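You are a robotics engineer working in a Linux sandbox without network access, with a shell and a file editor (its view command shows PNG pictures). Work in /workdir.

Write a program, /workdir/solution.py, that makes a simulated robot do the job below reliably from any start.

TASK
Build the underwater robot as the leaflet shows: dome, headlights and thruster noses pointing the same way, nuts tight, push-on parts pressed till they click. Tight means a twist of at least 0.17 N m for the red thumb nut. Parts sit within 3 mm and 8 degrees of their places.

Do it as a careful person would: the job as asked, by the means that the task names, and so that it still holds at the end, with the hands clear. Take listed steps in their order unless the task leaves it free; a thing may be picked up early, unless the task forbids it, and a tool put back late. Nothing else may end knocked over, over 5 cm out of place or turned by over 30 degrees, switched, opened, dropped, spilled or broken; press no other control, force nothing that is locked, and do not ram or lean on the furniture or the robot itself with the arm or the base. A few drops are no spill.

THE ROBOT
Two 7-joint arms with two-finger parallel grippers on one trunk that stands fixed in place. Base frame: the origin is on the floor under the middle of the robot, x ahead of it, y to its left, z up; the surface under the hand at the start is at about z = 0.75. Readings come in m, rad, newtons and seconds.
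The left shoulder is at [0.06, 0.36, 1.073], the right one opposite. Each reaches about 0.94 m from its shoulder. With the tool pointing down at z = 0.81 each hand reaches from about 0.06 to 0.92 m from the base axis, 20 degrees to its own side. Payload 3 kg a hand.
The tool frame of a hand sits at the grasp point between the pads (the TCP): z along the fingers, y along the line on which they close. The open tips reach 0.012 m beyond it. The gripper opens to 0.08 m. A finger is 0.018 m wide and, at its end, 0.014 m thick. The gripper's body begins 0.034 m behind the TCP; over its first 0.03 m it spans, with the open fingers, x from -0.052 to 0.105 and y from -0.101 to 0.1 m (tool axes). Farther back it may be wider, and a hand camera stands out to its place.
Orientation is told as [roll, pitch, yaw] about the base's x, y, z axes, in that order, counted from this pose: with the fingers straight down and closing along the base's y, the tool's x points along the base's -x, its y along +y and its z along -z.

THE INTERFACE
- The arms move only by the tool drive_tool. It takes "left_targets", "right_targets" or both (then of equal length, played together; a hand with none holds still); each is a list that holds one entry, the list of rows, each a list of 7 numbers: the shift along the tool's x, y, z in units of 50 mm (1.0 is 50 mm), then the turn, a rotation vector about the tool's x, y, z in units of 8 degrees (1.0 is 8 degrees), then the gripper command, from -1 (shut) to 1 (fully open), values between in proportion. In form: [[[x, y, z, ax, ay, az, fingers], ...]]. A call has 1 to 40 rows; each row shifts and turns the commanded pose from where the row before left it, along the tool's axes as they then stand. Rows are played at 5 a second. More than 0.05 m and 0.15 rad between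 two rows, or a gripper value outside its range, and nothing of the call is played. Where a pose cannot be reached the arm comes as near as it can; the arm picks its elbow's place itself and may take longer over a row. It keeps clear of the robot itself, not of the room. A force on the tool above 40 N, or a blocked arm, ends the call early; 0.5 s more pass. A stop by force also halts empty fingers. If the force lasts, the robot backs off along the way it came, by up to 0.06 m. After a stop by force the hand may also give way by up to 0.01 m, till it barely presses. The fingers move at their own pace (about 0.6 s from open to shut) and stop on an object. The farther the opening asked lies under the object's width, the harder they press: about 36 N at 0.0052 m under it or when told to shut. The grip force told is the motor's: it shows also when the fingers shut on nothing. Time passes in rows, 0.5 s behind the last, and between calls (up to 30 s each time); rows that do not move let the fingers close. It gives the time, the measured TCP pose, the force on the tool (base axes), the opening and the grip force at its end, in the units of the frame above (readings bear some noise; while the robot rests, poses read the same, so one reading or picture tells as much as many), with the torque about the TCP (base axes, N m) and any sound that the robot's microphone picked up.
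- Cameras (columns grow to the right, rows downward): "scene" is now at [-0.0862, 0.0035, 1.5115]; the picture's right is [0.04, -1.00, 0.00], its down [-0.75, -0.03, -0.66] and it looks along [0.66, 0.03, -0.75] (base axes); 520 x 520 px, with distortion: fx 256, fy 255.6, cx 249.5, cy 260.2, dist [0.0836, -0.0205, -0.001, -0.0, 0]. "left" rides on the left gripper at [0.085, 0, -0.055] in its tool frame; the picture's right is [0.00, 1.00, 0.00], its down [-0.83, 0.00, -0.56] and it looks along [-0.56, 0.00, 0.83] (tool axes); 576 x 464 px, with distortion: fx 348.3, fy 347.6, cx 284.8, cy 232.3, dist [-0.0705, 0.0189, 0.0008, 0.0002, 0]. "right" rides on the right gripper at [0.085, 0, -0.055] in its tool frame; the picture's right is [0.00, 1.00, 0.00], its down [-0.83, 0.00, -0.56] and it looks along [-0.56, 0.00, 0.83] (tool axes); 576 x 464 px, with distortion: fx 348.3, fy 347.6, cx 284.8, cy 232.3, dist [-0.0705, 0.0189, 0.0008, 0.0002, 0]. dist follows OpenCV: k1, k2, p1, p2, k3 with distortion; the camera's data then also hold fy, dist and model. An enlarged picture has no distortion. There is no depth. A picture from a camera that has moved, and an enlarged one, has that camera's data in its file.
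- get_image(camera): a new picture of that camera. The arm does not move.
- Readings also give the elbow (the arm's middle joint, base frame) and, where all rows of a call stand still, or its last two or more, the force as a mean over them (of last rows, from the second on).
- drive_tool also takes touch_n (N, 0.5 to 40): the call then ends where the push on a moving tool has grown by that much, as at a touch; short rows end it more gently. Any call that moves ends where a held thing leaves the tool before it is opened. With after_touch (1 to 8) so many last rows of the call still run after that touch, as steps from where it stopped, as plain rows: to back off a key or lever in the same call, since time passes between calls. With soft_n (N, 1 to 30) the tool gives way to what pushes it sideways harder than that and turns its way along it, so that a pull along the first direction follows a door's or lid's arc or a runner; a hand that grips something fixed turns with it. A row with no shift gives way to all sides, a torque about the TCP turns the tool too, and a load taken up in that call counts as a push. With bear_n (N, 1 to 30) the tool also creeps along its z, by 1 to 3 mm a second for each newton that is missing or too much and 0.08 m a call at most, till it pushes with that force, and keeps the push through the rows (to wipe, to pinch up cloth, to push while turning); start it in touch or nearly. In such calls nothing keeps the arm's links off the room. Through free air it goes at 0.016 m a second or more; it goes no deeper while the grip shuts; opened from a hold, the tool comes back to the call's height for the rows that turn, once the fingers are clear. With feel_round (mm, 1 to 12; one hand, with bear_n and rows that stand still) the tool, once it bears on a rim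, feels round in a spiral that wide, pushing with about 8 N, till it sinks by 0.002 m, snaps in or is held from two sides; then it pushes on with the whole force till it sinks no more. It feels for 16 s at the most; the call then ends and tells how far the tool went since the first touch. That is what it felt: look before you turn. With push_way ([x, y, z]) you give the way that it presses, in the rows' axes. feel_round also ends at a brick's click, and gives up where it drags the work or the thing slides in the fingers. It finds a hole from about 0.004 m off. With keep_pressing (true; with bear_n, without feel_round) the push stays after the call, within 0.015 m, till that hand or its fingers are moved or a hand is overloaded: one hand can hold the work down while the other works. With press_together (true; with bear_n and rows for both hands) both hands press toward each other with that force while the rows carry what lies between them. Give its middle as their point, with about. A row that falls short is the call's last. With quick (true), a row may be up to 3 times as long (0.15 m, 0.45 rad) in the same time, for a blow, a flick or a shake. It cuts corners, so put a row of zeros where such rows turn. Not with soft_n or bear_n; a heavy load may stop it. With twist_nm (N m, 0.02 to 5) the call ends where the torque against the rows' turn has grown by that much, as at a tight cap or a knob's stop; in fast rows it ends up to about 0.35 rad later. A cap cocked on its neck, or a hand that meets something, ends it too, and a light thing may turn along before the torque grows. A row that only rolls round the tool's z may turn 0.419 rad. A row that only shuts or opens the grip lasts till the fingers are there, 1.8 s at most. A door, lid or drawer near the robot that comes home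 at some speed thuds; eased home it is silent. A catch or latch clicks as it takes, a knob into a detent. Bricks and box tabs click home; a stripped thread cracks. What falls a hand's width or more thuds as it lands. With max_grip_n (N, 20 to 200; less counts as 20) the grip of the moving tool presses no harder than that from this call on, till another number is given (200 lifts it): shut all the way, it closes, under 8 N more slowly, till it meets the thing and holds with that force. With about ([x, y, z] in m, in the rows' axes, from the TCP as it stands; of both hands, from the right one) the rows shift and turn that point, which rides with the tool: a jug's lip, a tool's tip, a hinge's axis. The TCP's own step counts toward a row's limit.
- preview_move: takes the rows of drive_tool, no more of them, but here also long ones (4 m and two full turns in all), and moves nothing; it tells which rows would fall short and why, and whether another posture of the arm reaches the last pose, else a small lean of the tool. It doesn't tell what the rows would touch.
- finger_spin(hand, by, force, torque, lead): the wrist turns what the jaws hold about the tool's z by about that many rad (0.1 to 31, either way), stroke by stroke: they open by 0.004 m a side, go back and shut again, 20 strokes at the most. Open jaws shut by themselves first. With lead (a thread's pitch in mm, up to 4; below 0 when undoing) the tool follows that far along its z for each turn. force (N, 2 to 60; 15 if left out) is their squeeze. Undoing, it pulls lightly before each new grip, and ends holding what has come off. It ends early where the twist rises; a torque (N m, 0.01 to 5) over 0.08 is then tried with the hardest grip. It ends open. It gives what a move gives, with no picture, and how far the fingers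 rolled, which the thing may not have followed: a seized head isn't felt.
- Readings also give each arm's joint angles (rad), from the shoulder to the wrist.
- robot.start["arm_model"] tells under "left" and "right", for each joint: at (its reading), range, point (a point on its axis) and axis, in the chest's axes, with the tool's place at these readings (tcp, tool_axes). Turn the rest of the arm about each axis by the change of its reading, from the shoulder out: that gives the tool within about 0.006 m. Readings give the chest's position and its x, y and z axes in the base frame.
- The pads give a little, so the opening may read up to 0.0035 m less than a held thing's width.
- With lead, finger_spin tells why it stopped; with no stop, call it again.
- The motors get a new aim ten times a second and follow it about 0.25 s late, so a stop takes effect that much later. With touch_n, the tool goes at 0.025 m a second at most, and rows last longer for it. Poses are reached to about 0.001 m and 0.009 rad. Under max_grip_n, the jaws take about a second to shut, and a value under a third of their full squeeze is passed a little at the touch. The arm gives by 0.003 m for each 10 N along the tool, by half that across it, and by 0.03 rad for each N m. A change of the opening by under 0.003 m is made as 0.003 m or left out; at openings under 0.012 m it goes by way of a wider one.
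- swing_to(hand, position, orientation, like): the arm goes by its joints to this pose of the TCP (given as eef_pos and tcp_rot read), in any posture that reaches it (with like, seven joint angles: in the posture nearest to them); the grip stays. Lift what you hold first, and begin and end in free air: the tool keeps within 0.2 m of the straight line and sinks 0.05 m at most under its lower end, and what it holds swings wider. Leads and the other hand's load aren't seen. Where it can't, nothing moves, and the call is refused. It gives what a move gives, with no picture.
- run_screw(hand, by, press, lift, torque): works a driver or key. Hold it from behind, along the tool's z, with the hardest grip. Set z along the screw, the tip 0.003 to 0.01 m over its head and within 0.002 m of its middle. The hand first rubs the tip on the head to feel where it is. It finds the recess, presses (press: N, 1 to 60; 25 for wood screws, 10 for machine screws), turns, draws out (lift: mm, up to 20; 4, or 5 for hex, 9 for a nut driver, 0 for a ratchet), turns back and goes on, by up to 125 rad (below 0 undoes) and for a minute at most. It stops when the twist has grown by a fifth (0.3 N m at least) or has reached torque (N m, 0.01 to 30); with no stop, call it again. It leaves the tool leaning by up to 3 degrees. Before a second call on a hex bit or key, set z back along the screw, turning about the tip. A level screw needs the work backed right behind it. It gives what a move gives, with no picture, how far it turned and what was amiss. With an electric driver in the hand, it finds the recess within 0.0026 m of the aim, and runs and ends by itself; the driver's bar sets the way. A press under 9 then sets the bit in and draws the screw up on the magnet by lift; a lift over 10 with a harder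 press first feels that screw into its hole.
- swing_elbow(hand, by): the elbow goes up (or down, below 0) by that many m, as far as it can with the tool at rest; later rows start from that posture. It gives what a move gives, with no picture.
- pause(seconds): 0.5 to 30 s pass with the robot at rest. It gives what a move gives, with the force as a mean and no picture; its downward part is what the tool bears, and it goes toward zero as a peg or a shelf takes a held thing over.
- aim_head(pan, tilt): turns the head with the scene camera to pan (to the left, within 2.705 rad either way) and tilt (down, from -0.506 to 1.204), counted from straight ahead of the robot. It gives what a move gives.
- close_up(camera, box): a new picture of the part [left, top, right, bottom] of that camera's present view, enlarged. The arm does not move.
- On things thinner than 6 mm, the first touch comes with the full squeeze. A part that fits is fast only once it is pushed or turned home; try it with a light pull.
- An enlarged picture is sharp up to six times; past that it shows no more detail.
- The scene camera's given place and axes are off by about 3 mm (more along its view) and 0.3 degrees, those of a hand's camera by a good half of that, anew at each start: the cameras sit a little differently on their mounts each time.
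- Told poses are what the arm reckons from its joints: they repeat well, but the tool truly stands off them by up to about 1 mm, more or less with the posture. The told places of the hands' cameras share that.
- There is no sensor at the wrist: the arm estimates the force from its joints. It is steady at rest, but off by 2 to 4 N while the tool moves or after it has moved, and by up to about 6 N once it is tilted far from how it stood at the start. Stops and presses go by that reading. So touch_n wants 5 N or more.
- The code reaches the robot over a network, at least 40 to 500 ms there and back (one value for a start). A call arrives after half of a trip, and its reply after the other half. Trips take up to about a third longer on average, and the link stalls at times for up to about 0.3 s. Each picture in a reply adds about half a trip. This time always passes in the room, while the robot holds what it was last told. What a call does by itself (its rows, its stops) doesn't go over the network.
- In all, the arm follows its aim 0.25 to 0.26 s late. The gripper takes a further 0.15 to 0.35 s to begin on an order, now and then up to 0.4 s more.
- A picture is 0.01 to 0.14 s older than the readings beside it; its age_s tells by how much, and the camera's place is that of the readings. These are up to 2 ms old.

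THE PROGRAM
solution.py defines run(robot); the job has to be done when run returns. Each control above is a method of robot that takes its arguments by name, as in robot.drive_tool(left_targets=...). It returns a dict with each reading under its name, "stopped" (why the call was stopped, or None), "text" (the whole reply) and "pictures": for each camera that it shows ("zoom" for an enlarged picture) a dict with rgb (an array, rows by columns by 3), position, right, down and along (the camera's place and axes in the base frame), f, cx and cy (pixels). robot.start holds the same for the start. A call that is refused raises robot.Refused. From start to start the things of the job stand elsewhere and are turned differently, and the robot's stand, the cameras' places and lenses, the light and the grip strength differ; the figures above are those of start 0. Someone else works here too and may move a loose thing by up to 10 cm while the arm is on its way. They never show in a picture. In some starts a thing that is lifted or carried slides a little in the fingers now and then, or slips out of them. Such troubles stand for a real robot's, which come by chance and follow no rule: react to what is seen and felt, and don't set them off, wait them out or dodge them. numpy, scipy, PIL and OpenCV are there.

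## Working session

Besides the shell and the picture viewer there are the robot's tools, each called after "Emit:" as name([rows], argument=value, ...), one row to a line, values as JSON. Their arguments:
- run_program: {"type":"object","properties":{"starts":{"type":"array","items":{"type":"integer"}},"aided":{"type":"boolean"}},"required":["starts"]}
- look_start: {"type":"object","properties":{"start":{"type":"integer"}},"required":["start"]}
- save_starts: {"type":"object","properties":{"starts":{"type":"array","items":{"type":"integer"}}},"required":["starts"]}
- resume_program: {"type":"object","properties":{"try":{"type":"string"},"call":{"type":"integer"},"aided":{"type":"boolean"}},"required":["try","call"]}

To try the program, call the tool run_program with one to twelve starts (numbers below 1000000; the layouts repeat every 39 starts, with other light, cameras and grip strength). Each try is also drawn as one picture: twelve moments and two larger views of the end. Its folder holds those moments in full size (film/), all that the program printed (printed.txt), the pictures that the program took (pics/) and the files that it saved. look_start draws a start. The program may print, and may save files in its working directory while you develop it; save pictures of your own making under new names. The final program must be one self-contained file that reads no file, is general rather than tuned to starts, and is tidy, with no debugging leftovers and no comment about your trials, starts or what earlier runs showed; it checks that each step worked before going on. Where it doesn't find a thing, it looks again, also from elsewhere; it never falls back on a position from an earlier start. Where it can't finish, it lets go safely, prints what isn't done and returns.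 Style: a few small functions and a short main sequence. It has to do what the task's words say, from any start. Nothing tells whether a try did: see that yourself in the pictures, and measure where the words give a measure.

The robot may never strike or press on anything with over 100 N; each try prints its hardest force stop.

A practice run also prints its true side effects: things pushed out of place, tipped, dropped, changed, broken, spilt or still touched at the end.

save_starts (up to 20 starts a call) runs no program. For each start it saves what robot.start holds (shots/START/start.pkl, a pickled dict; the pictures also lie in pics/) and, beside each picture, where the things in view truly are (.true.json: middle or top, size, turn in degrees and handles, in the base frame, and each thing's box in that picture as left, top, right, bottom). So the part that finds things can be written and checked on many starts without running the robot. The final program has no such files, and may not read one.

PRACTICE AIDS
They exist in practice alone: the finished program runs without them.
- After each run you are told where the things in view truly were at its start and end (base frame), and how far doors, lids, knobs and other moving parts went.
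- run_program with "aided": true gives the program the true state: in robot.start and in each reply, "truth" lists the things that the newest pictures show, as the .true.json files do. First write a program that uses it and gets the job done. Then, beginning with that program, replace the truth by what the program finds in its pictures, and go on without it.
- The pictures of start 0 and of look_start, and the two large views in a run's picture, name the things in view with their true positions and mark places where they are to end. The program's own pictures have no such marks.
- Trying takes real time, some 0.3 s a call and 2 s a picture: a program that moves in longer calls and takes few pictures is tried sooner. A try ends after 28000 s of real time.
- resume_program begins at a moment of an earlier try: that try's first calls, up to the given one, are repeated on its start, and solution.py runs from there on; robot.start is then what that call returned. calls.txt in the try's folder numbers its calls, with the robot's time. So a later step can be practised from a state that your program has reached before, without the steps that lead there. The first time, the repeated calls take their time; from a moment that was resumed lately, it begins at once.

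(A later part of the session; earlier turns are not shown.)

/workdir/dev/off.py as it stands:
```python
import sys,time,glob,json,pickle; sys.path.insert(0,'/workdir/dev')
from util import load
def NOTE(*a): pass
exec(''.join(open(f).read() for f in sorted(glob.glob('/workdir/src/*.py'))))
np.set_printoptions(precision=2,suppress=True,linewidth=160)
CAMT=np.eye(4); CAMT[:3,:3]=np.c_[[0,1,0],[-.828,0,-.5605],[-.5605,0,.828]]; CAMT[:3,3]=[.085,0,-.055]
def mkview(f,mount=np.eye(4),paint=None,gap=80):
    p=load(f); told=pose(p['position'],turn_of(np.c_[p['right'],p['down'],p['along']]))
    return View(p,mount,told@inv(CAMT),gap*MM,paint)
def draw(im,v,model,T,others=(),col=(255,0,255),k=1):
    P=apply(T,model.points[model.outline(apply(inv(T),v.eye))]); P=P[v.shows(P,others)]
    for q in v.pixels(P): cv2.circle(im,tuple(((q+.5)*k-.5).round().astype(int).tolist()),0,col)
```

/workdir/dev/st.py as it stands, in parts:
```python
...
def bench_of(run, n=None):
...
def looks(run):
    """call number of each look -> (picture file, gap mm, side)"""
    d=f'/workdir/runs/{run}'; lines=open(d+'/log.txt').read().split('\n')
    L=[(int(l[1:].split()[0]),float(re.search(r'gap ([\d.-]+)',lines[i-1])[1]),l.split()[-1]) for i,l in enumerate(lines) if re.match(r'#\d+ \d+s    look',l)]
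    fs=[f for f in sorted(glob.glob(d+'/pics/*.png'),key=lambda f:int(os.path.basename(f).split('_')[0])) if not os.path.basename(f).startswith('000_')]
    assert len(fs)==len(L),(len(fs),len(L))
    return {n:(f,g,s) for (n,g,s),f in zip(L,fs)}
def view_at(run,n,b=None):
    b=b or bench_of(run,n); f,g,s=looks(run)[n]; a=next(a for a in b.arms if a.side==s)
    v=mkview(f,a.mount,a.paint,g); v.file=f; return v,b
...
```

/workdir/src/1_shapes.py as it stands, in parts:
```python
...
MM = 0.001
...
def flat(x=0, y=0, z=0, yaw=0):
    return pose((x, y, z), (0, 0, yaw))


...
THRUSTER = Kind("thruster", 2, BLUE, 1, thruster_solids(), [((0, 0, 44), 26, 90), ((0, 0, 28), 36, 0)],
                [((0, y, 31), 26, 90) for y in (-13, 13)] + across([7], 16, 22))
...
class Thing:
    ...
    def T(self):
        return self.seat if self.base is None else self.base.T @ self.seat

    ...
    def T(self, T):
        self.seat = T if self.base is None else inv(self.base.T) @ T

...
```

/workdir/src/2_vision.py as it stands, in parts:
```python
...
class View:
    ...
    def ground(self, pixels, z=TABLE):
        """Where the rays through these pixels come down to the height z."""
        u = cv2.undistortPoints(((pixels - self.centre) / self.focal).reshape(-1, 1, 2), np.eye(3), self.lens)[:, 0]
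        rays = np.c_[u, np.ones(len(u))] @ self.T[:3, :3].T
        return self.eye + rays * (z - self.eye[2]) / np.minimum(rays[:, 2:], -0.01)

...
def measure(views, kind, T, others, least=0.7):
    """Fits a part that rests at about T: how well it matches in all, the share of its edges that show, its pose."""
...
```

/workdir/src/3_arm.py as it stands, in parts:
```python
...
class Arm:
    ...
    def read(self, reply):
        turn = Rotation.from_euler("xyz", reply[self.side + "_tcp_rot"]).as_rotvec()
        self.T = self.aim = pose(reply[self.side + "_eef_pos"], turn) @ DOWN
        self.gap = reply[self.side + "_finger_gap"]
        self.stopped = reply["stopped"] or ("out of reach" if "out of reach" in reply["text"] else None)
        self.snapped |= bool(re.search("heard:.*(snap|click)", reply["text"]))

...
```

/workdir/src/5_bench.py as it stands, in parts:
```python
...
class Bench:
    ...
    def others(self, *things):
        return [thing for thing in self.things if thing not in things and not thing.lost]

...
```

```bash
cd /workdir; grep -h mount runs/021_start*/log.txt | awk '{print $1,$4,$5,$6,$7,$8,$9,$10}' | awk 'NR<9'; python3 - <<'E'
exec(open('/workdir/dev/st.py').read())
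for s in (2,3,7,8):
    run=f'021_start{s}'; L=looks(run); b=bench_of(run,39)
    for ns in (sorted(L)[4:7],sorted(L)[7:10]):
        vs=[view_at(run,n)[0] for n in ns]; c=np.mean([v.ground(v.centre,.774)[0] for v in vs],0)
        t=min(b.things,key=lambda t:norm(t.middle-c))
        print(s,t.kind.name,L[ns[0]][2],t.T[:3,3]/MM)
        for v in vs:
            F=measure([v],THRUSTER,t.T,b.others(t)); G=measure([v],THRUSTER,t.T@flat(yaw=np.pi),b.others(t)); d=(F.T-t.T)[:3,3]/MM
            print('   gaze',v.T[:3,2],'off',d[:2],'cam axes',(d@v.T[:3,:3])[:2],f'{F.score:.2f} {F.edges:.2f} | {G.score:.2f} {G.edges:.2f}')
E
```

```text
#8 [-0.53 -1.03 1.12 1.02 -0.17 -0.25] 1.00
#16 [0.09 0.25 -1.79 -0.09 -0.06 -0.11] 0.95
#50 [-0.26 -1.28 1.07 0.78 0.17 1.07] 0.99
#58 [0.18 0.44 -2.05 -0.12 0.19 -0.17] 1.00
#88 [-0.15 -1.19 0.82 0.80 -0.18 0.10] 0.99
#96 [0.19 0.34 -1.83 -0.05 0.03 0.39] 0.99
#121 [-0.44 -1.16 0.99 0.91 -0.51 -1.10] 0.98
#129 [0.29 0.33 -2.05 -0.09 0.15 -0.48] 1.00
2 thruster right [ 833.29 -189.77  750.  ]
   gaze [ 0.21  0.51 -0.83] off [0.15 0.05] cam axes [-0.12  0.09] 0.91 0.96 | 0.73 0.97
   gaze [-0.29  0.01 -0.96] off [-1.7   0.23] cam axes [-0.23  1.63] 0.82 0.97 | 0.67 0.84
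   gaze [ 0.22 -0.52 -0.83] off [-1.57 -1.96] cam axes [-2.2   0.99] 0.75 0.94 | 0.77 0.85
2 thruster right [ 778.27 -105.93  750.  ]
   gaze [ 0.22  0.52 -0.83] off [0.74 0.03] cam axes [-0.67  0.26] 0.92 0.97 | 0.73 1.00
   gaze [-0.56  0.   -0.83] off [-1.6   0.47] cam axes [-0.47  1.32] 0.75 0.89 | 0.73 0.76
   gaze [ 0.22 -0.51 -0.83] off [-1.42 -1.98] cam axes [-2.07  1.07] 0.75 0.89 | 0.78 0.76
3 thruster right [ 715.93 -162.28  750.  ]
   gaze [ 0.22  0.52 -0.83] off [-0.15 -0.36] cam axes [-0.   -0.32] 0.91 0.96 | 0.76 1.00
   gaze [-0.56  0.   -0.83] off [-1.39  0.71] cam axes [-0.71  1.15] 0.80 0.89 | 0.73 0.80
   gaze [ 0.22 -0.51 -0.83] off [-2.6  -1.05] cam axes [-2.8  -0.04] 0.72 0.94 | 0.73 0.87
3 thruster right [713.79 -97.27 750.  ]
   gaze [ 0.22  0.52 -0.83] off [ 0.07 -0.36] cam axes [-0.2  -0.25] 0.88 0.97 | 0.72 0.98
   gaze [-0.56  0.   -0.83] off [-1.35  0.76] cam axes [-0.76  1.11] 0.77 0.86 | 0.74 0.77
   gaze [ 0.22 -0.52 -0.83] off [-2.45 -1.11] cam axes [-2.69  0.07] 0.75 0.90 | 0.77 0.79
7 thruster right [ 763.   -152.71  750.  ]
   gaze [ 0.21  0.52 -0.83] off [-0.66 -0.14] cam axes [ 0.56 -0.32] 0.83 0.72 | 0.68 0.71
   gaze [-0.56  0.01 -0.83] off [0.95 0.16] cam axes [-0.16 -0.79] 0.84 0.73 | 0.72 0.74
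   gaze [ 0.22 -0.52 -0.82] off [0.42 1.88] cam axes [ 1.12 -1.3 ] 0.70 0.77 | 0.69 0.74
7 thruster right [655.62 -23.55 750.  ]
   gaze [ 0.22  0.52 -0.83] off [-0.05 -0.22] cam axes [-0.04 -0.18] 0.86 0.81 | 0.68 0.78
   gaze [-0.56 -0.   -0.83] off [0.56 0.19] cam axes [-0.19 -0.46] 0.75 0.79 | 0.68 0.66
   gaze [ 0.22 -0.52 -0.83] off [0.62 1.53] cam axes [ 1.16 -0.97] 0.66 0.67 | 0.66 0.65Traceback (most recent call last):
  File "<stdin>", line 3, in <module>
  File "<string>", line 7, in bench_of
KeyError: 39
```

```bash
cd /workdir; wc -l src/*.py; cat src/1_shapes.py
```

```text
  328 src/1_shapes.py
  357 src/2_vision.py
  114 src/3_arm.py
  176 src/4_plan.py
  162 src/5_bench.py
  317 src/6_steps.py
 1454 total
"""Builds the underwater robot kit in the order of its leaflet.

Every part has a small solid model.  Parts are found by their colours, measured by fitting the
model's edges to the hand cameras' pictures, and moved with grasps that are checked for reach and
clearance.  The frame is first carried to where both arms can work on it with the fingers down.
"""
import re
from collections import namedtuple
from functools import cached_property, lru_cache
from itertools import product

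import cv2
import numpy as np
from numpy.linalg import inv, norm
from scipy.spatial import ConvexHull, KDTree
from scipy.spatial.transform import Rotation

MM = 0.001
TABLE, CELL = 0.75, 0.005
CELLS = np.dstack(np.meshgrid(np.arange(0.4, 1, CELL), np.arange(-0.6, 0.65, CELL), TABLE))
DOWN = np.diag([-1.0, 1.0, -1.0, 1.0])
UNKNOWN, BARE, GREY, DARK, BLUE, GREEN, YELLOW, ORANGE, RED, SHINY, ROTOR = range(11)


class Trouble(Exception):
    """A step did not go as planned; it may be tried again."""


# ---------------------------------------------------------------- poses

def unit(v):
    return v / np.maximum(norm(v, axis=-1, keepdims=True), 1e-12)


def wrap(angle, period=2 * np.pi):
    return (angle + period / 2) % period - period / 2


def pose(place=(0, 0, 0), turn=(0, 0, 0)):
    T = np.eye(4)
    T[:3, :3] = cv2.Rodrigues(np.array(turn, float))[0]
    T[:3, 3] = place
    return T


def flat(x=0, y=0, z=0, yaw=0):
    return pose((x, y, z), (0, 0, yaw))


def apply(T, points):
    return points @ T[:3, :3].T + T[:3, 3]


def turn_of(T):
    return Rotation.from_matrix(T[:3, :3]).as_rotvec()


def yaw_of(T):
    return np.arctan2(T[1, 0] - T[0, 1], T[0, 0] + T[1, 1])


def lean_of(T):
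    return np.arccos(np.clip(T[2, 2], -1, 1))


def apart(A, B):
    return norm(A[:3, 3] - B[:3, 3])


def turned(T, sides):
    """The poses that look like T to a part with so many sides."""
    return [T @ flat(yaw=2 * np.pi * k / (sides or 24)) for k in range(sides or 24)]


# ---------------------------------------------------------------- solid models (drawn in mm)

def circle(r, n=24, phase=0.5):
    a = (np.arange(n) + phase) * 2 * np.pi / n
    return r * np.c_[np.cos(a), np.sin(a)]


def rect(a, b, rounding=0):
    corners = np.array([[1, 1], [-1, 1], [-1, -1], [1, -1]]) * [a / 2 - rounding, b / 2 - rounding]
    return np.repeat(corners, 4, 0) + circle(rounding, 16) if rounding else corners


def loft(colour, sections, at=(0, 0), axis="z", edges="all", placed=np.eye(4)):
    """A convex solid through outlines at heights along z or x; edges tells which of them show."""
    rings = np.array([np.c_[outline + at, np.full(len(outline), h)] for outline, h in sections]) * MM
    return colour, apply(placed, rings if axis == "z" else rings[..., [2, 0, 1]]), edges


def prism(colour, outline, low, high, *where, **how):
    return loft(colour, [(outline, low), (outline, high)], *where, **how)


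def lathe(colour, profile, *where, **how):
    return loft(colour, [(circle(r), h) for r, h in profile], *where, **how)


def dome(r, base, height):
    return [(r * np.cos(a), base + height * np.sin(a)) for a in np.linspace(0, 1.4, 5)]


class Model:
    """Convex solids, kept as their bounding planes and as sample points along their edges."""

    def __init__(self, solids):
        self.solids, self.colours = solids, np.array([colour for colour, _, _ in solids] + [UNKNOWN])
        self.planes, edges, shown = [], [], []
        for _, rings, which in solids:
            ahead = np.roll(rings, -1, 1)
            side = unit(np.cross(ahead[1:] - rings[:-1], rings[1:] - ahead[:-1]))
            cap = np.tile(unit(np.cross(rings[0, 1] - rings[0, 0], rings[0, 2] - rings[0, 1])), (1, rings.shape[1], 1))
            bands = np.vstack([-cap, side, cap])
            normals = bands.reshape(-1, 3)[rings.shape[1] - 1:1 - rings.shape[1]]
            self.planes.append((normals, (rings.reshape(-1, 3) @ normals.T).max(0) - 0.1 * MM))
            around = np.concatenate([rings, ahead, bands[:-1], bands[1:]], -1).reshape(-1, 12)
            along = np.concatenate([rings[:-1], rings[1:], side, np.roll(side, 1, 1)], -1).reshape(-1, 12)
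            edges += [along, around[:-rings.shape[1]], around[-rings.shape[1]:]]
            shown += [which == "all"] * (len(along) + len(around) - rings.shape[1]) + [which != "none"] * rings.shape[1]
        edges = np.vstack(edges)
        corners = np.vstack([edges[:, :3], edges[:, 3:6]])
        self.centre = (corners.min(0) + corners.max(0)) / 2
        self.radius = norm(corners - self.centre, axis=1).max()
        run = edges[:, 3:6] - edges[:, :3]
        counts = np.ceil(norm(run, axis=1) / (1.0 * MM + self.radius / 80)).astype(int)
        edge = np.repeat(np.arange(len(edges)), counts)
        share = np.concatenate([(np.arange(n) + 0.5) / n for n in counts])
        points = edges[edge, :3] + run[edge] * share[:, None]
        self.cloud = points[np.unique(np.round(points / (2.5 * MM)), axis=0, return_index=True)[1]]
        keep = np.array(shown)[edge]
        self.points, edge = points[keep], edge[keep]
        self.tangents, self.faces = unit(run)[edge], edges[edge, 6:].reshape(-1, 2, 3)
        self.sharp = (self.faces[:, 0] * self.faces[:, 1]).sum(1) < 0.8

    def cast(self, eye, rays):
        """For each ray, the multiple of it at which it first meets a solid, and which (-1: none)."""
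        first, solid = np.full(len(rays), np.inf), np.full(len(rays), -1)
        near = np.flatnonzero(norm(np.cross(unit(rays), self.centre - eye), axis=1) < self.radius)
        for k, (normals, offsets) in enumerate(self.planes if len(near) else ()):
            slope = rays[near] @ normals.T + 1e-12
            t = (offsets - normals @ eye) / slope
            enter, leave = np.where(slope < 0, t, 0).max(1), np.where(slope > 0, t, np.inf).min(1)
            hit = (enter < leave) & (enter < first[near])
            first[near[hit]], solid[near[hit]] = enter[hit], k
        return first, solid

    def hides(self, eye, points):
        rays = points - eye
        return self.cast(eye, rays)[0] < 1 - 0.5 * MM / norm(rays, axis=1)

    def outline(self, eye):
        """Indices of the edge points that show from eye."""
        front = (self.faces * (eye - self.points)[:, None]).sum(-1) > 0
        i = np.flatnonzero((front[:, 0] != front[:, 1]) | (front[:, 0] & self.sharp))
        return i[~self.hides(eye, self.points[i])]


def plate(colour, length, width, low, high):
    """A slab, with unseen ribs that put sample points all over its face."""
    ribs = [prism(colour, rect(length - 4, y), high - 1, high, edges="none") for y in range(14, width, 28)]
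    return [prism(colour, rect(length, width), low, high)] + ribs


def frame_solids():
    solids = plate(DARK, 220, 132, 7.2, 13) + [prism(DARK, rect(216, 128), 0, 7.2, edges="none")]
    sockets = [(GREEN, rect(49.5, 35.5), (-81, 0))] + [(GREY, rect(17.5, 45.3), (x, 0)) for x in (-35.4, 59.5)]
    for s in (1, -1):
        sockets += [(GREY, rect(29.5, 23.5), (-76, s * 45)), (GREY, rect(25.5, 21.5), (76, s * 45)),
                    (GREY, circle(15.85), (22, s * 45))]
        solids += [prism(SHINY, circle(6.5), 13, 76, (-28, s * 50)),
                   lathe(SHINY, [(3, 76), (3, 88), (2, 89)], (-28, s * 50))]
        solids += [prism(SHINY, circle(3.5), 13, 76, (x, s * 61)) for x in (-105, 105)]
    for colour, outline, at in sockets:
        hollow = outline * (1 - 3.5 / abs(outline).max(0))
        solids += [prism(colour, outline, 13, 22, at, edges="top"), prism(DARK, hollow, 21, 22.1, at, edges="none")]
    return solids


def deck_solids():
    solids = [*plate(GREY, 220, 136, 0, 4), prism(DARK, circle(3.9), 4, 15, (-80, 0)),
              loft(DARK, [(rect(70, 14, 2), 4), (rect(70, 14, 2), 32), (rect(67, 11, 2), 34)], edges="none")]
    for s in (1, -1):
        solids += [prism(DARK, circle(19.45), 4, 9.5, (22, s * 45)),
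                   prism(SHINY, circle(3.9), 3, 4.1, (-28, s * 50), edges="top")]
        solids += [prism(DARK, rect(11.8, 11.8), 4, 14.8, (x, s * 44)) for x in (-80, 80)]
    return solids


def hull_solids():
    half = np.array([[19.1, 6.2], [26.1, 15.4], [26.1, 43.7], [14, 56.7]])
    flange = np.vstack([half, half[::-1] * [-1, 1]])
    solids = [prism(BLUE, circle(23.6), -45, 58.1, (0, 30.3), "x"), lathe(DARK, dome(22.6, 58.1, 22.3), (0, 30.3), "x")]
    for x in (-47.6, 47.6):
        solids += [prism(SHINY, flange, x - 5.05, x + 5.05, (0, 0), "x"), prism(SHINY, rect(10.1, 38), 0, 6.2, (x, 0))]
    return solids


def propeller_solids():
    blades = [prism(ORANGE, circle(5.8, 6, 0), -0.5, 0.5, placed=flat(yaw=a) @ pose((0.0106, 0, 0.0047), (0.32, 0, 0)))
              for a in np.radians([0, 120, 240])]
    return [lathe(ORANGE, [(6.15, 0), (6.15, 17.5), (4.65, 19)])] + blades


def guard_solids():
    spokes = [prism(BLUE, rect(40, 2.3), 27, 28.2, edges="top", placed=flat(yaw=a)) for a in np.radians([0, 60, 120])]
    return [prism(BLUE, circle(23.15), 0, 28), prism(SHINY, circle(20), 27, 28.1, edges="top")] + spokes


def thruster_solids():
    axis = (0, 31), "x"
    return [prism(BLUE, circle(18), -13, 13, *axis), prism(DARK, rect(22, 16), 0, 14),
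            prism(ROTOR, circle(14.5), -13.1, -12, *axis), prism(SHINY, circle(14.5), 12, 13.1, *axis),
            lathe(DARK, [(5.9, 13), (4.7, 16), (1.5, 20)], *axis)]


def headlight_solids():
    axis = (0, 25), "x"
    return [lathe(DARK, [(8, -12), (11, -9), (11, 9)], *axis), prism(DARK, rect(18, 14), 0, 15.5),
            prism(GREY, circle(12.55), 9, 14.8, *axis), prism(SHINY, circle(10.5), 14.8, 15.1, *axis)]


def battery_solids():
    poles = [prism(SHINY, circle(2.6), 33.8, 35.2, (x, 0)) for x in (-12, 12)]
    return [loft(GREEN, [(rect(42, 28), 0), (rect(42, 28), 31.8), (rect(38, 24), 33.8)])] + poles


def nut_solids():
    return [prism(RED, circle(12.1), 4.6, 14.9), prism(RED, circle(7), 0, 4.6, edges="none"),
            prism(SHINY, circle(3.3), 14, 15, edges="top")]


def weight_solids():
    return [lathe(SHINY, [(12, 0), (12, 27), (11, 28)]), prism(GREY, circle(11), 27, 28.1, edges="none")]


@lru_cache
def fingers(gap_mm):
    """Both fingers, a little oversize, in the tool's frame."""
    pieces = [[(-1, 16, -8), (-1, 16, 13)], [(11, 28, -36), (11, 28, -22), (6, 17, -7)]]
    return Model([loft(DARK, [(rect(22, b - a) + [0, s * (gap_mm + a + b) / 2], z) for a, b, z in piece])
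                  for s in (1, -1) for piece in pieces])


def pad_edges(gap):
    """Points on the plainest edges of both pads, and the edges' directions, in the tool's frame."""
    lines = np.array([[9, 3, 9.8, 9, 7.3, 9.8], [9, 9.3, 6.8, 9, 9.3, -3.5], [6, 8, -5.5, -5.7, 8, -5.5],
                      [-7.7, 7, -5.5, -7.7, 2, -5.5]]).reshape(-1, 2, 3) * MM + [0, gap / 2, 0]
    start, end = np.vstack([lines, lines * [1, -1, 1]]).transpose(1, 0, 2)
    return np.linspace(start, end, 10).reshape(-1, 3), np.tile(unit(end - start), (10, 1))


class Kind:
    """A kind of part.  It looks the same from `sides` directions about its upright axis (0: round).

    grips lists the ways to hold it, best first, as (point between the pads, width, heading of the
    hand or None for any) in mm and degrees.  The hand may also lean round the part by `rolls`.
    A fallen part may be held by the `low_grips` as well.
    """

    def __init__(self, name, count, colour, sides, solids, grips, low_grips=(), rolls=(0,)):
        self.name, self.count, self.colour, self.sides, self.model = name, count, colour, sides, Model(solids)
        self.grips, self.low_grips, self.rolls = list(grips), list(low_grips), rolls


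def across(heights, *widths):
    """Grips on a part's upright axis: across y and x with two widths, from any side with one."""
    return [((0, 0, z), w, h) for z in heights for w, h in zip(widths, (0, 90) if widths[1:] else [None])]


FRAME = Kind("frame", 1, DARK, 1, frame_solids(), [((-28, y, 56), 13, None) for y in (-50, 50)])
DECK = Kind("deck", 1, GREY, 1, deck_solids(), [((0, 0, 18), 14, 0), ((0, 0, 21), 70, 90)])
HULL = Kind("pressure hull", 1, BLUE, 1, hull_solids(), [((x, 0, 30.3), 47, 0) for x in (-14, 0, 24, -25)],
            rolls=(0, -15, 15, -25, 25, -33, 33, -36, 36))
GUARD = Kind("propeller guard", 2, BLUE, 6, guard_solids(), across([22], 46), across([14, 7], 46))
FLOAT = Kind("float", 4, YELLOW, 4, [prism(YELLOW, rect(46, 46, 5), 0, 32)], across([23], 46, 46), across([16, 9], 46, 46))
THRUSTER = Kind("thruster", 2, BLUE, 1, thruster_solids(), [((0, 0, 44), 26, 90), ((0, 0, 28), 36, 0)],
                [((0, y, 31), 26, 90) for y in (-13, 13)] + across([7], 16, 22))
BATTERY = Kind("battery pack", 1, GREEN, 2, battery_solids(), across([25], 28, 42), across([17, 9], 28, 42))
BEACON = Kind("beacon", 1, RED, 0, [prism(DARK, circle(9), 0, 35), lathe(RED, [(8.75, 35)] + dome(8.75, 39.6, 10.9))],
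              across([23], 18), across([32], 18))
NUT = Kind("thumb nut", 2, RED, 0, nut_solids(), across([10.5], 24), across([7.5], 24))
PROPELLER = Kind("propeller", 2, ORANGE, 3, propeller_solids(), across([14.5], 12))
HEADLIGHT = Kind("headlight", 2, DARK, 1, headlight_solids(), [((-1.5, 0, 24), 22, 0), ((1.5, 0, 25), 27, 90)],
                 across([7], 14, 18))
WEIGHT = Kind("ballast weight", 2, GREY, 0, weight_solids(), across([19], 24), across([14, 9], 24))
KINDS = [FRAME, DECK, HULL, GUARD, FLOAT, THRUSTER, BATTERY, BEACON, NUT, PROPELLER, HEADLIGHT, WEIGHT]


class Thing:
    """One part.  It stands at T; when fitted or held, it rides at `seat` on its `base`.

    A lost part has to be looked for; T then tells where it was last seen, if it ever was.
    """

    def __init__(self, kind, seat=None, base=None):
        self.kind, self.model, self.seat, self.base, self.lost = kind, kind.model, seat, base, seat is None

    @property
    def T(self):
        return self.seat if self.base is None else self.base.T @ self.seat

    @T.setter
    def T(self, T):
        self.seat = T if self.base is None else inv(self.base.T) @ T

    def attach(self, base):
        T, self.base = self.T, base
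        self.T = T

    def forget(self):
        self.attach(None)
        self.lost = True

    @property
    def middle(self):
        return apply(self.T, self.model.centre)

    @property
    def cloud(self):
        return apply(self.T, self.model.cloud)

    @property
    def fallen(self):
        return self.base is None and bool(lean_of(self.T) > 0.1 or self.T[2, 3] > TABLE + 4 * MM)
```

```bash
cd /workdir; cat src/2_vision.py
```

```text
# ---------------------------------------------------------------- seeing

class View:
    """A hand camera's picture with the camera's pose T; paint is the table's tint, if that is known."""

    def __init__(self, picture, mount, tool, gap, paint=None):
        axes = np.c_[picture["right"], picture["down"], picture["along"]]
        self.told = pose(picture["position"], turn_of(axes))
        self.T, self.tool, self.gap, self.fingers = self.told @ mount, tool, gap, fingers(round(gap / MM))
        self.focal = np.array([picture["f"], picture.get("fy", picture["f"])])
        self.centre = np.array([picture["cx"], picture["cy"]])
        self.lens = np.array(picture.get("dist", np.zeros(5)), float)
        self.image = cv2.GaussianBlur(picture["rgb"].astype(np.float32), (0, 0), 0.8)
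        self.size = np.array(self.image.shape[1::-1])
        self.paint = self.table_tint() if paint is None else paint

    @property
    def eye(self):
        return self.T[:3, 3]

    def pixels(self, points):
        P = apply(inv(self.T), points)
        u = np.clip(P[..., :2] / np.maximum(P[..., 2:], MM), -1.3, 1.3)
        r2, p = (u * u).sum(-1, keepdims=True), self.lens[[3, 2]]
        u = u * (1 + self.lens[0] * r2 + self.lens[1] * r2 ** 2 + 2 * (u @ p)[..., None]) + p * r2
        return self.centre + self.focal * u

    def ground(self, pixels, z=TABLE):
        """Where the rays through these pixels come down to the height z."""
        u = cv2.undistortPoints(((pixels - self.centre) / self.focal).reshape(-1, 1, 2), np.eye(3), self.lens)[:, 0]
        rays = np.c_[u, np.ones(len(u))] @ self.T[:3, :3].T
        return self.eye + rays * (z - self.eye[2]) / np.minimum(rays[:, 2:], -0.01)

    def grid(self, step):
        return np.mgrid[:self.size[1]:step, :self.size[0]:step][::-1].transpose(1, 2, 0)

    def sample(self, image, pixels, mode=cv2.INTER_LINEAR):
        return cv2.remap(image, pixels.astype(np.float32), None, mode)

    def shows(self, points, others=()):
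        """Which points are in the picture and hidden neither by the fingers nor by other things."""
        q = self.pixels(points)
        seen = (q > 3).all(1) & (q < self.size - 4).all(1)
        for model, T in [(self.fingers, self.tool)] + [(thing.model, thing.T) for thing in others]:
            seen[seen] = ~model.hides(apply(inv(T), self.eye), apply(inv(T), points[seen]))
        return seen

    def blank(self, image, solids, T, border):
        """Marks the pixels of these solids as UNKNOWN."""
        for _, rings, _ in solids:
            hull = cv2.convexHull(self.pixels(apply(T, rings.reshape(-1, 3))).round().astype(np.int32))
            cv2.fillConvexPoly(image, hull, UNKNOWN)
            cv2.polylines(image, [hull], True, UNKNOWN, border)

    def tints(self):
        """Per pixel the logarithms of red/green, blue/green and brightness."""
        log = np.log(self.image + 6)
        return np.dstack([log[..., 0] - log[..., 1], log[..., 2] - log[..., 1], log.max(-1)])

    def table_tint(self):
        grid = np.array(list(product(np.arange(0.56, 0.9, 0.01), np.arange(-0.45, 0.55, 0.01), [TABLE])))
        table = self.sample(self.tints(), self.pixels(grid[self.shows(grid)])[None])[0]
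        for _ in range(2):
            table = table[norm((table - np.median(table, 0)) * [1, 1, 0.2], axis=1).argsort()[:len(table) * 3 // 4]]
        return np.median(table, 0)

    @cached_property
    def colours(self):
        red, blue, light = (self.tints() - self.paint).transpose(2, 0, 1)
        tests = [(BLUE, (blue > 0.33) & (red < -0.2)), (GREEN, (red < -0.33) & (blue < 0.05)),
                 (RED, (red > 0.33) & (blue > -0.1)), (ORANGE, red > 0.27), (YELLOW, blue < -0.45),
                 (DARK, light < -0.62), (GREY, blue - red > 0.095)]
        colours = np.select([test for _, test in tests], [colour for colour, _ in tests], BARE).astype(np.uint8)
        self.blank(colours, self.fingers.solids, self.tool, 5)
        return colours


def edge_offsets(view, points, tangents, reach):
    """Looks across each model edge, up to `reach` to both sides, for the edge in the picture.

    Returns how far off each point is (m), in which direction, and how clear the edge is (0 to 1).
    """
    q = view.pixels(points)
    along = unit(view.pixels(points + 0.1 * MM * tangents) - q)
    across = along[:, ::-1] * [1, -1]
    P = apply(inv(view.T), points)
    scale = P[:, 2] / view.focal[0]
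    width = max(2.0, reach / np.median(scale))
    steps = np.arange(-2 * np.ceil(width) - 2, 2 * np.ceil(width) + 3) / 2
    lines = q[:, None] + across[:, None] * steps[:, None]
    profile = np.sqrt(sum(view.sample(view.image, lines + k * along[:, None]) for k in (-1.5, 0, 1.5)) / 3 + 10)
    slope = norm(profile[:, 2:] - profile[:, :-2], axis=-1)
    before, here, after, steps = slope[:, :-2], slope[:, 1:-1], slope[:, 2:], steps[2:-2]
    peaks = np.where((here >= before) & (here > after), here, 0)
    best = np.arange(len(q)), (np.sqrt(peaks) * np.exp(-0.8 * (steps / width) ** 2)).argmax(1)
    shift = (before - after)[best] / np.minimum((before - 2 * here + after)[best], -1e-6)
    normals = np.c_[across, -(across * P[:, :2]).sum(1) / P[:, 2]] @ view.T[:3, :3].T
    return -(steps[best[1]] + np.clip(shift, -1, 1) / 4) * scale, normals, np.clip(peaks[best] / 0.25, 0, 1) ** 2


def solve(jacobian, misses, weights, softness, now, doubt):
    """One robust least-squares step for parameters that are `now` off their prior, known to `doubt`."""
    step = np.zeros(len(now))
    for _ in range(5):
        w = weights / (1 + ((misses + jacobian @ step) / softness) ** 2) ** 2 / (0.8 * MM) ** 2
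        step = -np.linalg.solve(jacobian.T * w @ jacobian + np.diag(doubt ** -2.0),
                                jacobian.T @ (w * misses) + now / doubt ** 2)
    return step


def motion_rows(frame, points, normals):
    """How the points move along their normals with a small shift and turn of this frame."""
    normals = normals @ frame[:3, :3]
    return np.c_[normals, np.cross(apply(inv(frame), points), normals)]


STANDING = np.array([20 * MM, 20 * MM, 1e-6, 1e-6, 1e-6, 0.3])
TUMBLED = np.array([8 * MM, 8 * MM, 8 * MM, 0.3, 0.3, 0.3])
REACHES = np.array([4, 3, 2, 1.5, 1, 0.7, 0.5]) * MM


def shown_edges(view, model, T, others):
    """Indices of the model's edge points that the view shows."""
    i = model.outline(apply(inv(T), view.eye))
    return i[view.shows(apply(T, model.points[i]), others)]


def edge_misses(view, model, T, i, reach):
    """The model's edge points i, and what edge_offsets finds for them."""
    points = apply(T, model.points[i])
    return points, *edge_offsets(view, points, model.tangents[i] @ T[:3, :3].T, reach)


def fit_edges(views, model, T, others=(), doubt=STANDING, axes=None, reaches=REACHES):
    """Moves a model from T, as far as `doubt` allows in `axes`, till its edges lie on the pictures'.

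    Returns the pose, and for each edge point how far the pictures confirm it (0 to 1).
    """
    axes = pose(apply(T, model.centre)) if axes is None else axes
    local, x = inv(axes) @ T, np.zeros(6)
    pixel = norm(apply(T, model.centre) - views[0].eye) / views[0].focal[0]
    for k, reach in enumerate(reaches):
        moved = axes @ pose(x[:3], x[3:])
        T = moved @ local
        if k % 3 == 0:
            shown = [(view, i) for view in views if len(i := shown_edges(view, model, T, others)) >= 20]
            if not shown:
                return T, np.zeros(1)
        points, misses, normals, clear = map(np.concatenate, zip(*[edge_misses(v, model, T, i, reach) for v, i in shown]))
        rows = motion_rows(pose(moved[:3, 3], turn_of(axes)), points, normals)
        x += solve(rows, misses, clear, max(0.5 * reach, 0.7 * pixel), x, doubt)
    return axes @ pose(x[:3], x[3:]) @ local, clear * (abs(misses) < 0.2 * MM + pixel)


def fit_mount(views):
    """The error of a hand camera's told pose, from where the hand's own pads show in its pictures."""
    x, doubt = np.zeros(6), np.array([1.2 * MM, 1.2 * MM, 2 * MM, 0.003, 0.003, 0.003])
    for reach in np.r_[6 * MM, 5 * MM, REACHES]:
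        found = []
        for view in views:
            view.T = view.told @ pose(x[:3], x[3:])
            points, tangents = pad_edges(view.gap)
            points = apply(view.tool, points)
            misses, normals, clear = edge_offsets(view, points, tangents @ view.tool[:3, :3].T, reach)
            found.append((-motion_rows(view.T, points, normals), misses, clear))
        rows, misses, clear = map(np.concatenate, zip(*found))
        x += solve(rows, misses, 4 * clear, 0.5 * reach, x, doubt)
    NOTE('mount', x / MM, np.mean(clear * (abs(misses) < 0.3 * MM)))
    if np.mean(clear * (abs(misses) < 0.3 * MM)) < 0.6:
        raise Trouble("the finger pads do not show well")
    return pose(x[:3], x[3:])


def agreement():
    """Reward for seeing a colour (column) where a model has a colour (row)."""
    table = 2 * np.eye(11) - 1
    for a, b in [(DARK, GREY), (BLUE, DARK), (GREEN, DARK), (RED, ORANGE), (RED, DARK)]:
        table[a, b] = table[b, a] = -0.2
    table[SHINY] = table[:, UNKNOWN] = 0
    table[ROTOR] = np.arange(11) == ORANGE
    return table


AGREEMENT = agreement()


def match_colours(view, colours, kind, T, anchors=None, least=0.7):
    """Scores (up to 1) a part at T against the colours, or shifted so that it covers each anchor.

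    The score drops when under `least` of the part shows.  Returns the best score and its pose.
    """
    model, n = kind.model, 40 if kind.model.radius > 0.1 else 22
    eye, middle = apply(inv(T), view.eye), apply(T, model.centre)
    u = unit(np.cross(model.centre - eye, [0.6, 0.8, 0]))
    grid = np.linspace(-1.2, 1.2, n) * model.radius
    spots = (model.centre + grid[:, None, None] * u + grid[:, None] * unit(np.cross(model.centre - eye, u))).reshape(-1, 3)
    solids = model.cast(eye, spots - eye)[1]
    used = cv2.dilate((solids >= 0).reshape(n, n).astype(np.uint8), np.ones((5, 5))).ravel() > 0
    solids, q = solids[used], view.pixels(apply(T, spots[used]))
    labels = model.colours[solids]
    rewards = AGREEMENT[labels]
    rewards[solids < 0] = 0.3 * (np.arange(11) == BARE) - 1.0 * (np.arange(11) == kind.colour)
    rewards /= np.sqrt(np.bincount(solids + 1)[solids + 1])[:, None]
    main = q[labels == kind.colour] if (labels == kind.colour).any() else q
    shifts = np.zeros((1, 2)) if anchors is None else anchors - main.mean(0)
    seen = view.sample(colours, q + shifts[:, None], cv2.INTER_NEAREST)
    full = rewards.max(1)
    scores = rewards[np.arange(len(q)), seen].sum(1) / np.maximum((seen != UNKNOWN) @ full, least * full.sum())
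    best = scores.argmax()
    return scores[best], pose(view.ground(view.pixels(middle) + shifts[best], middle[2])[0] - middle) @ T


def match_all(views, maps, kind, T, least=0.7):
    return np.mean([match_colours(view, colours, kind, T, least=least)[0] for view, colours in zip(views, maps)])


def search(view, colours, kind, near):
    """Likely poses of an upright part of this kind at places that pass the test `near`."""
    size, centre, found = kind.model.radius, kind.model.centre, []
    mask = cv2.morphologyEx((colours == kind.colour).astype(np.uint8), cv2.MORPH_OPEN, np.ones((3, 3)))
    count, blobs, stats, middles = cv2.connectedComponentsWithStats(cv2.dilate(mask, np.ones((5, 5))))
    yaws = np.arange(0, 2 * np.pi / kind.sides, 0.13 if size > 0.1 else 0.26) if kind.sides else [0]
    for blob in range(1, count):
        at = view.ground(middles[blob], TABLE + centre[2])[0]
        span = size * view.focal[0] / norm(at - view.eye)
        if not near(at) or stats[blob, cv2.CC_STAT_AREA] < 0.3 * span ** 2:
            continue
        step = int(np.clip(span / 7, 1, 6))
        x, y, w, h = stats[blob, :4]
        filled = cv2.dilate((blobs[y:y + h, x:x + w] == blob).astype(np.uint8), np.ones((int(span) // 2 + 1,) * 2))
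        anchors = np.argwhere(filled[::step, ::step])[:, ::-1] * step + [x, y]
        anchors = anchors[norm(anchors - middles[blob], axis=1).argsort()[:900 if max(w, h) > 2 * span else 150]]
        tries = [match_colours(view, colours, kind, flat(*at, yaw) @ pose(-centre), anchors) for yaw in yaws]
        found += sorted(tries, key=lambda t: -t[0])[:3]
    return [T for score, T in sorted(found, key=lambda t: -t[0])[:6] if score > 0.25]


def colours_without(view, things):
    colours = view.colours.copy()
    for thing in things:
        view.blank(colours, thing.model.solids, thing.T, 3)
    return colours


Fit = namedtuple("Fit", "score edges T")


def measure(views, kind, T, others, least=0.7):
    """Fits a part that rests at about T: how well it matches in all, the share of its edges that show, its pose."""
    maps, reaches = [colours_without(view, others) for view in views], np.r_[kind.model.radius / 12, REACHES]
    fits, doubt = [], STANDING * [1, 1, 1, 1, 1, 1 if kind.sides or T[2, 2] < 0.99 else 1e-6]
    for turn in (0, 20, 40) if kind is GUARD else (0,):
        fitted, edges = fit_edges(views, kind.model, T @ flat(yaw=np.radians(turn)), others, doubt, reaches=reaches)
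        match = match_all(views, maps, kind, fitted, least)
        fitted = min(turned(fitted, kind.sides or 1), key=lambda alike: norm(turn_of(inv(T) @ alike)))
        fits.append(Fit(0.7 * match + 0.3 * edges.mean(), edges.mean(), fitted))
    return max(fits, key=lambda fit: fit.score)


def detect(views, kind, others):
    """The pose of the best-fitting upright part of this kind that is none of the others, or None."""
    fits = [Fit(0.55, 0, None)]
    for view in views:
        def near(at):
            distances = [norm(other.eye - at) for other in views if other.shows(at[None])[0]]
            return norm(view.eye - at) < min(distances, default=0) + 0.03 and 0.5 < at[0] < 1 and abs(at[1]) < 0.6

        fits += [measure([view], kind, T, others) for T in search(view, colours_without(view, others), kind, near)]
    return max(fits, key=lambda fit: fit.score).T


def table_outline(views):
    """The outline of the bare table top that the views show, as the equations of its sides."""
    bare = sum(view.sample(view.colours, view.pixels(CELLS), cv2.INTER_NEAREST) == BARE for view in views) > 0
    _, blobs, stats, _ = cv2.connectedComponentsWithStats(cv2.erode(bare.astype(np.uint8), np.ones((5, 5))))
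    return ConvexHull(CELLS[blobs == 1 + stats[1:, cv2.CC_STAT_AREA].argmax(), :2]).equations


def inland(points, outline):
    """How far inside the table's outline the points lie."""
    return -(points[:, :2] @ outline[:, :2].T + outline[:, 2]).max(1)


# ---------------------------------------------------------------- parts that lie anyhow

def strays(view, colour, things):
    """Marks the pixels of this colour that none of the things accounts for."""
    mask = (view.colours == colour).astype(np.uint8)
    for thing in things:
        alike = [solid for solid in thing.model.solids
                 if colour == DARK or solid[0] != DARK and AGREEMENT[solid[0], colour] > -1]
        view.blank(mask, alike, thing.T, 4)
    return mask


def likely_spots(views, kind, others, outline, near, doubt):
    """Points about `doubt` from `near` where stray patches of a kind's colour meet, the likeliest first."""
    spots, votes = np.vstack([CELLS + [0, 0, z] for z in np.arange(0.008, 0.13, 0.008)]), []
    for view in views:
        ground = view.ground(view.grid(1))
        in_front = (inland(ground, outline) > -0.01) & (ground[:, 0] < 0.93)
        mask = strays(view, kind.colour, others) * in_front.reshape(view.size[::-1])
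        blur = 0.4 * kind.model.radius * view.focal[0] / norm(near - view.eye)
        votes.append(view.sample(cv2.GaussianBlur(mask.astype(np.float32), (0, 0), blur), view.pixels(spots)))
    votes = (0.3 * sum(votes) + np.sort(votes, 0)[-2]) / (1 + (norm((spots - near)[..., :2], axis=2) / doubt) ** 2 + 2 * (spots[..., 2] - TABLE))
    for _ in range(3):
        spot = spots.reshape(-1, 3)[votes.argmax()]
        NOTE('spot', spot / MM, votes.max())
        yield spot
        votes[norm((spots - spot)[..., :2], axis=2) < 0.04] = 0


def colours_at(view, kind, others, height):
    """The view's colours without what may hide a part at this height, or be taken for it."""
    pixels = view.grid(4) + 1.5
    seen = view.shows(view.ground(pixels, height), others).reshape(pixels.shape[:2]).astype(np.uint8)
    seen = cv2.resize(seen, view.size.tolist(), interpolation=cv2.INTER_NEAREST)
    return view.colours * seen * ((view.colours != kind.colour) | strays(view, kind.colour, others))


def attitudes(kind):
    """Turns about a part's middle that cover all the ways in which it can lie."""
    step = np.pi / (24 if kind is DECK else 8)
    for lean in np.arange({DECK: 2, WEIGHT: 5}.get(kind, 9)) * step:
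        spins = int(np.ceil(2 * np.pi / step * np.sin(lean) / (kind.sides or np.inf) - 1e-6)) or 1
        for spin, yaw in product(np.arange(spins) * 2 * np.pi / (kind.sides or 1) / spins, np.arange(0, 6.2, step)):
            yield flat(yaw=yaw) @ pose(turn=(lean, 0, 0)) @ flat(yaw=spin) @ pose(-kind.model.centre)


def line_up(views, maps, kind, T):
    """Shifts a part from T to where its colours match best in all the views together."""
    middle, rows, ends = apply(T, kind.model.centre), [], []
    window = np.mgrid[-7:8, -7:8].reshape(2, -1).T / 7 * (10 * MM + kind.model.radius / 3)
    for view, colours in zip(views, maps):
        anchors = view.pixels(middle) + window * view.focal / norm(middle - view.eye)
        ray = unit(apply(match_colours(view, colours, kind, T, anchors)[1], kind.model.centre) - view.eye)
        rows.append(np.eye(3) - np.outer(ray, ray))
        ends.append(rows[-1] @ view.eye)
    T = pose(np.linalg.solve(sum(rows), sum(ends)) - middle) @ T
    return match_all(views, maps, kind, T), T


def identify(views, kind, spot, others):
    """The pose of a part that lies anyhow near the spot, or None if it is not there."""
    maps, fits = [colours_at(view, kind, others, spot[2]) for view in views], []
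    guesses = sorted((line_up(views, maps, kind, pose(spot) @ turn) for turn in attitudes(kind)), key=lambda t: -t[0])
    for _, T in guesses[:40]:
        T, edges = fit_edges(views, kind.model, T, others, TUMBLED, reaches=np.r_[kind.model.radius / 8, 5 * MM, REACHES])
        fits.append((match_all(views, maps, kind, T), (2 * edges - 1).sum(), edges.mean(), T))
    most = max(max(fit[1] for fit in fits), 1)
    match, _, edges, T = max(fits, key=lambda fit: fit[0] + fit[1] / most)
    NOTE('identified', kind.name, T[:3, 3] / MM, 'lean', np.degrees(lean_of(T)), 'match', match, 'edges', edges)
    if edges < 0.6:
        return None
    return T if Thing(kind, T).fallen else flat(*T[:2, 3], TABLE, yaw_of(T))
```

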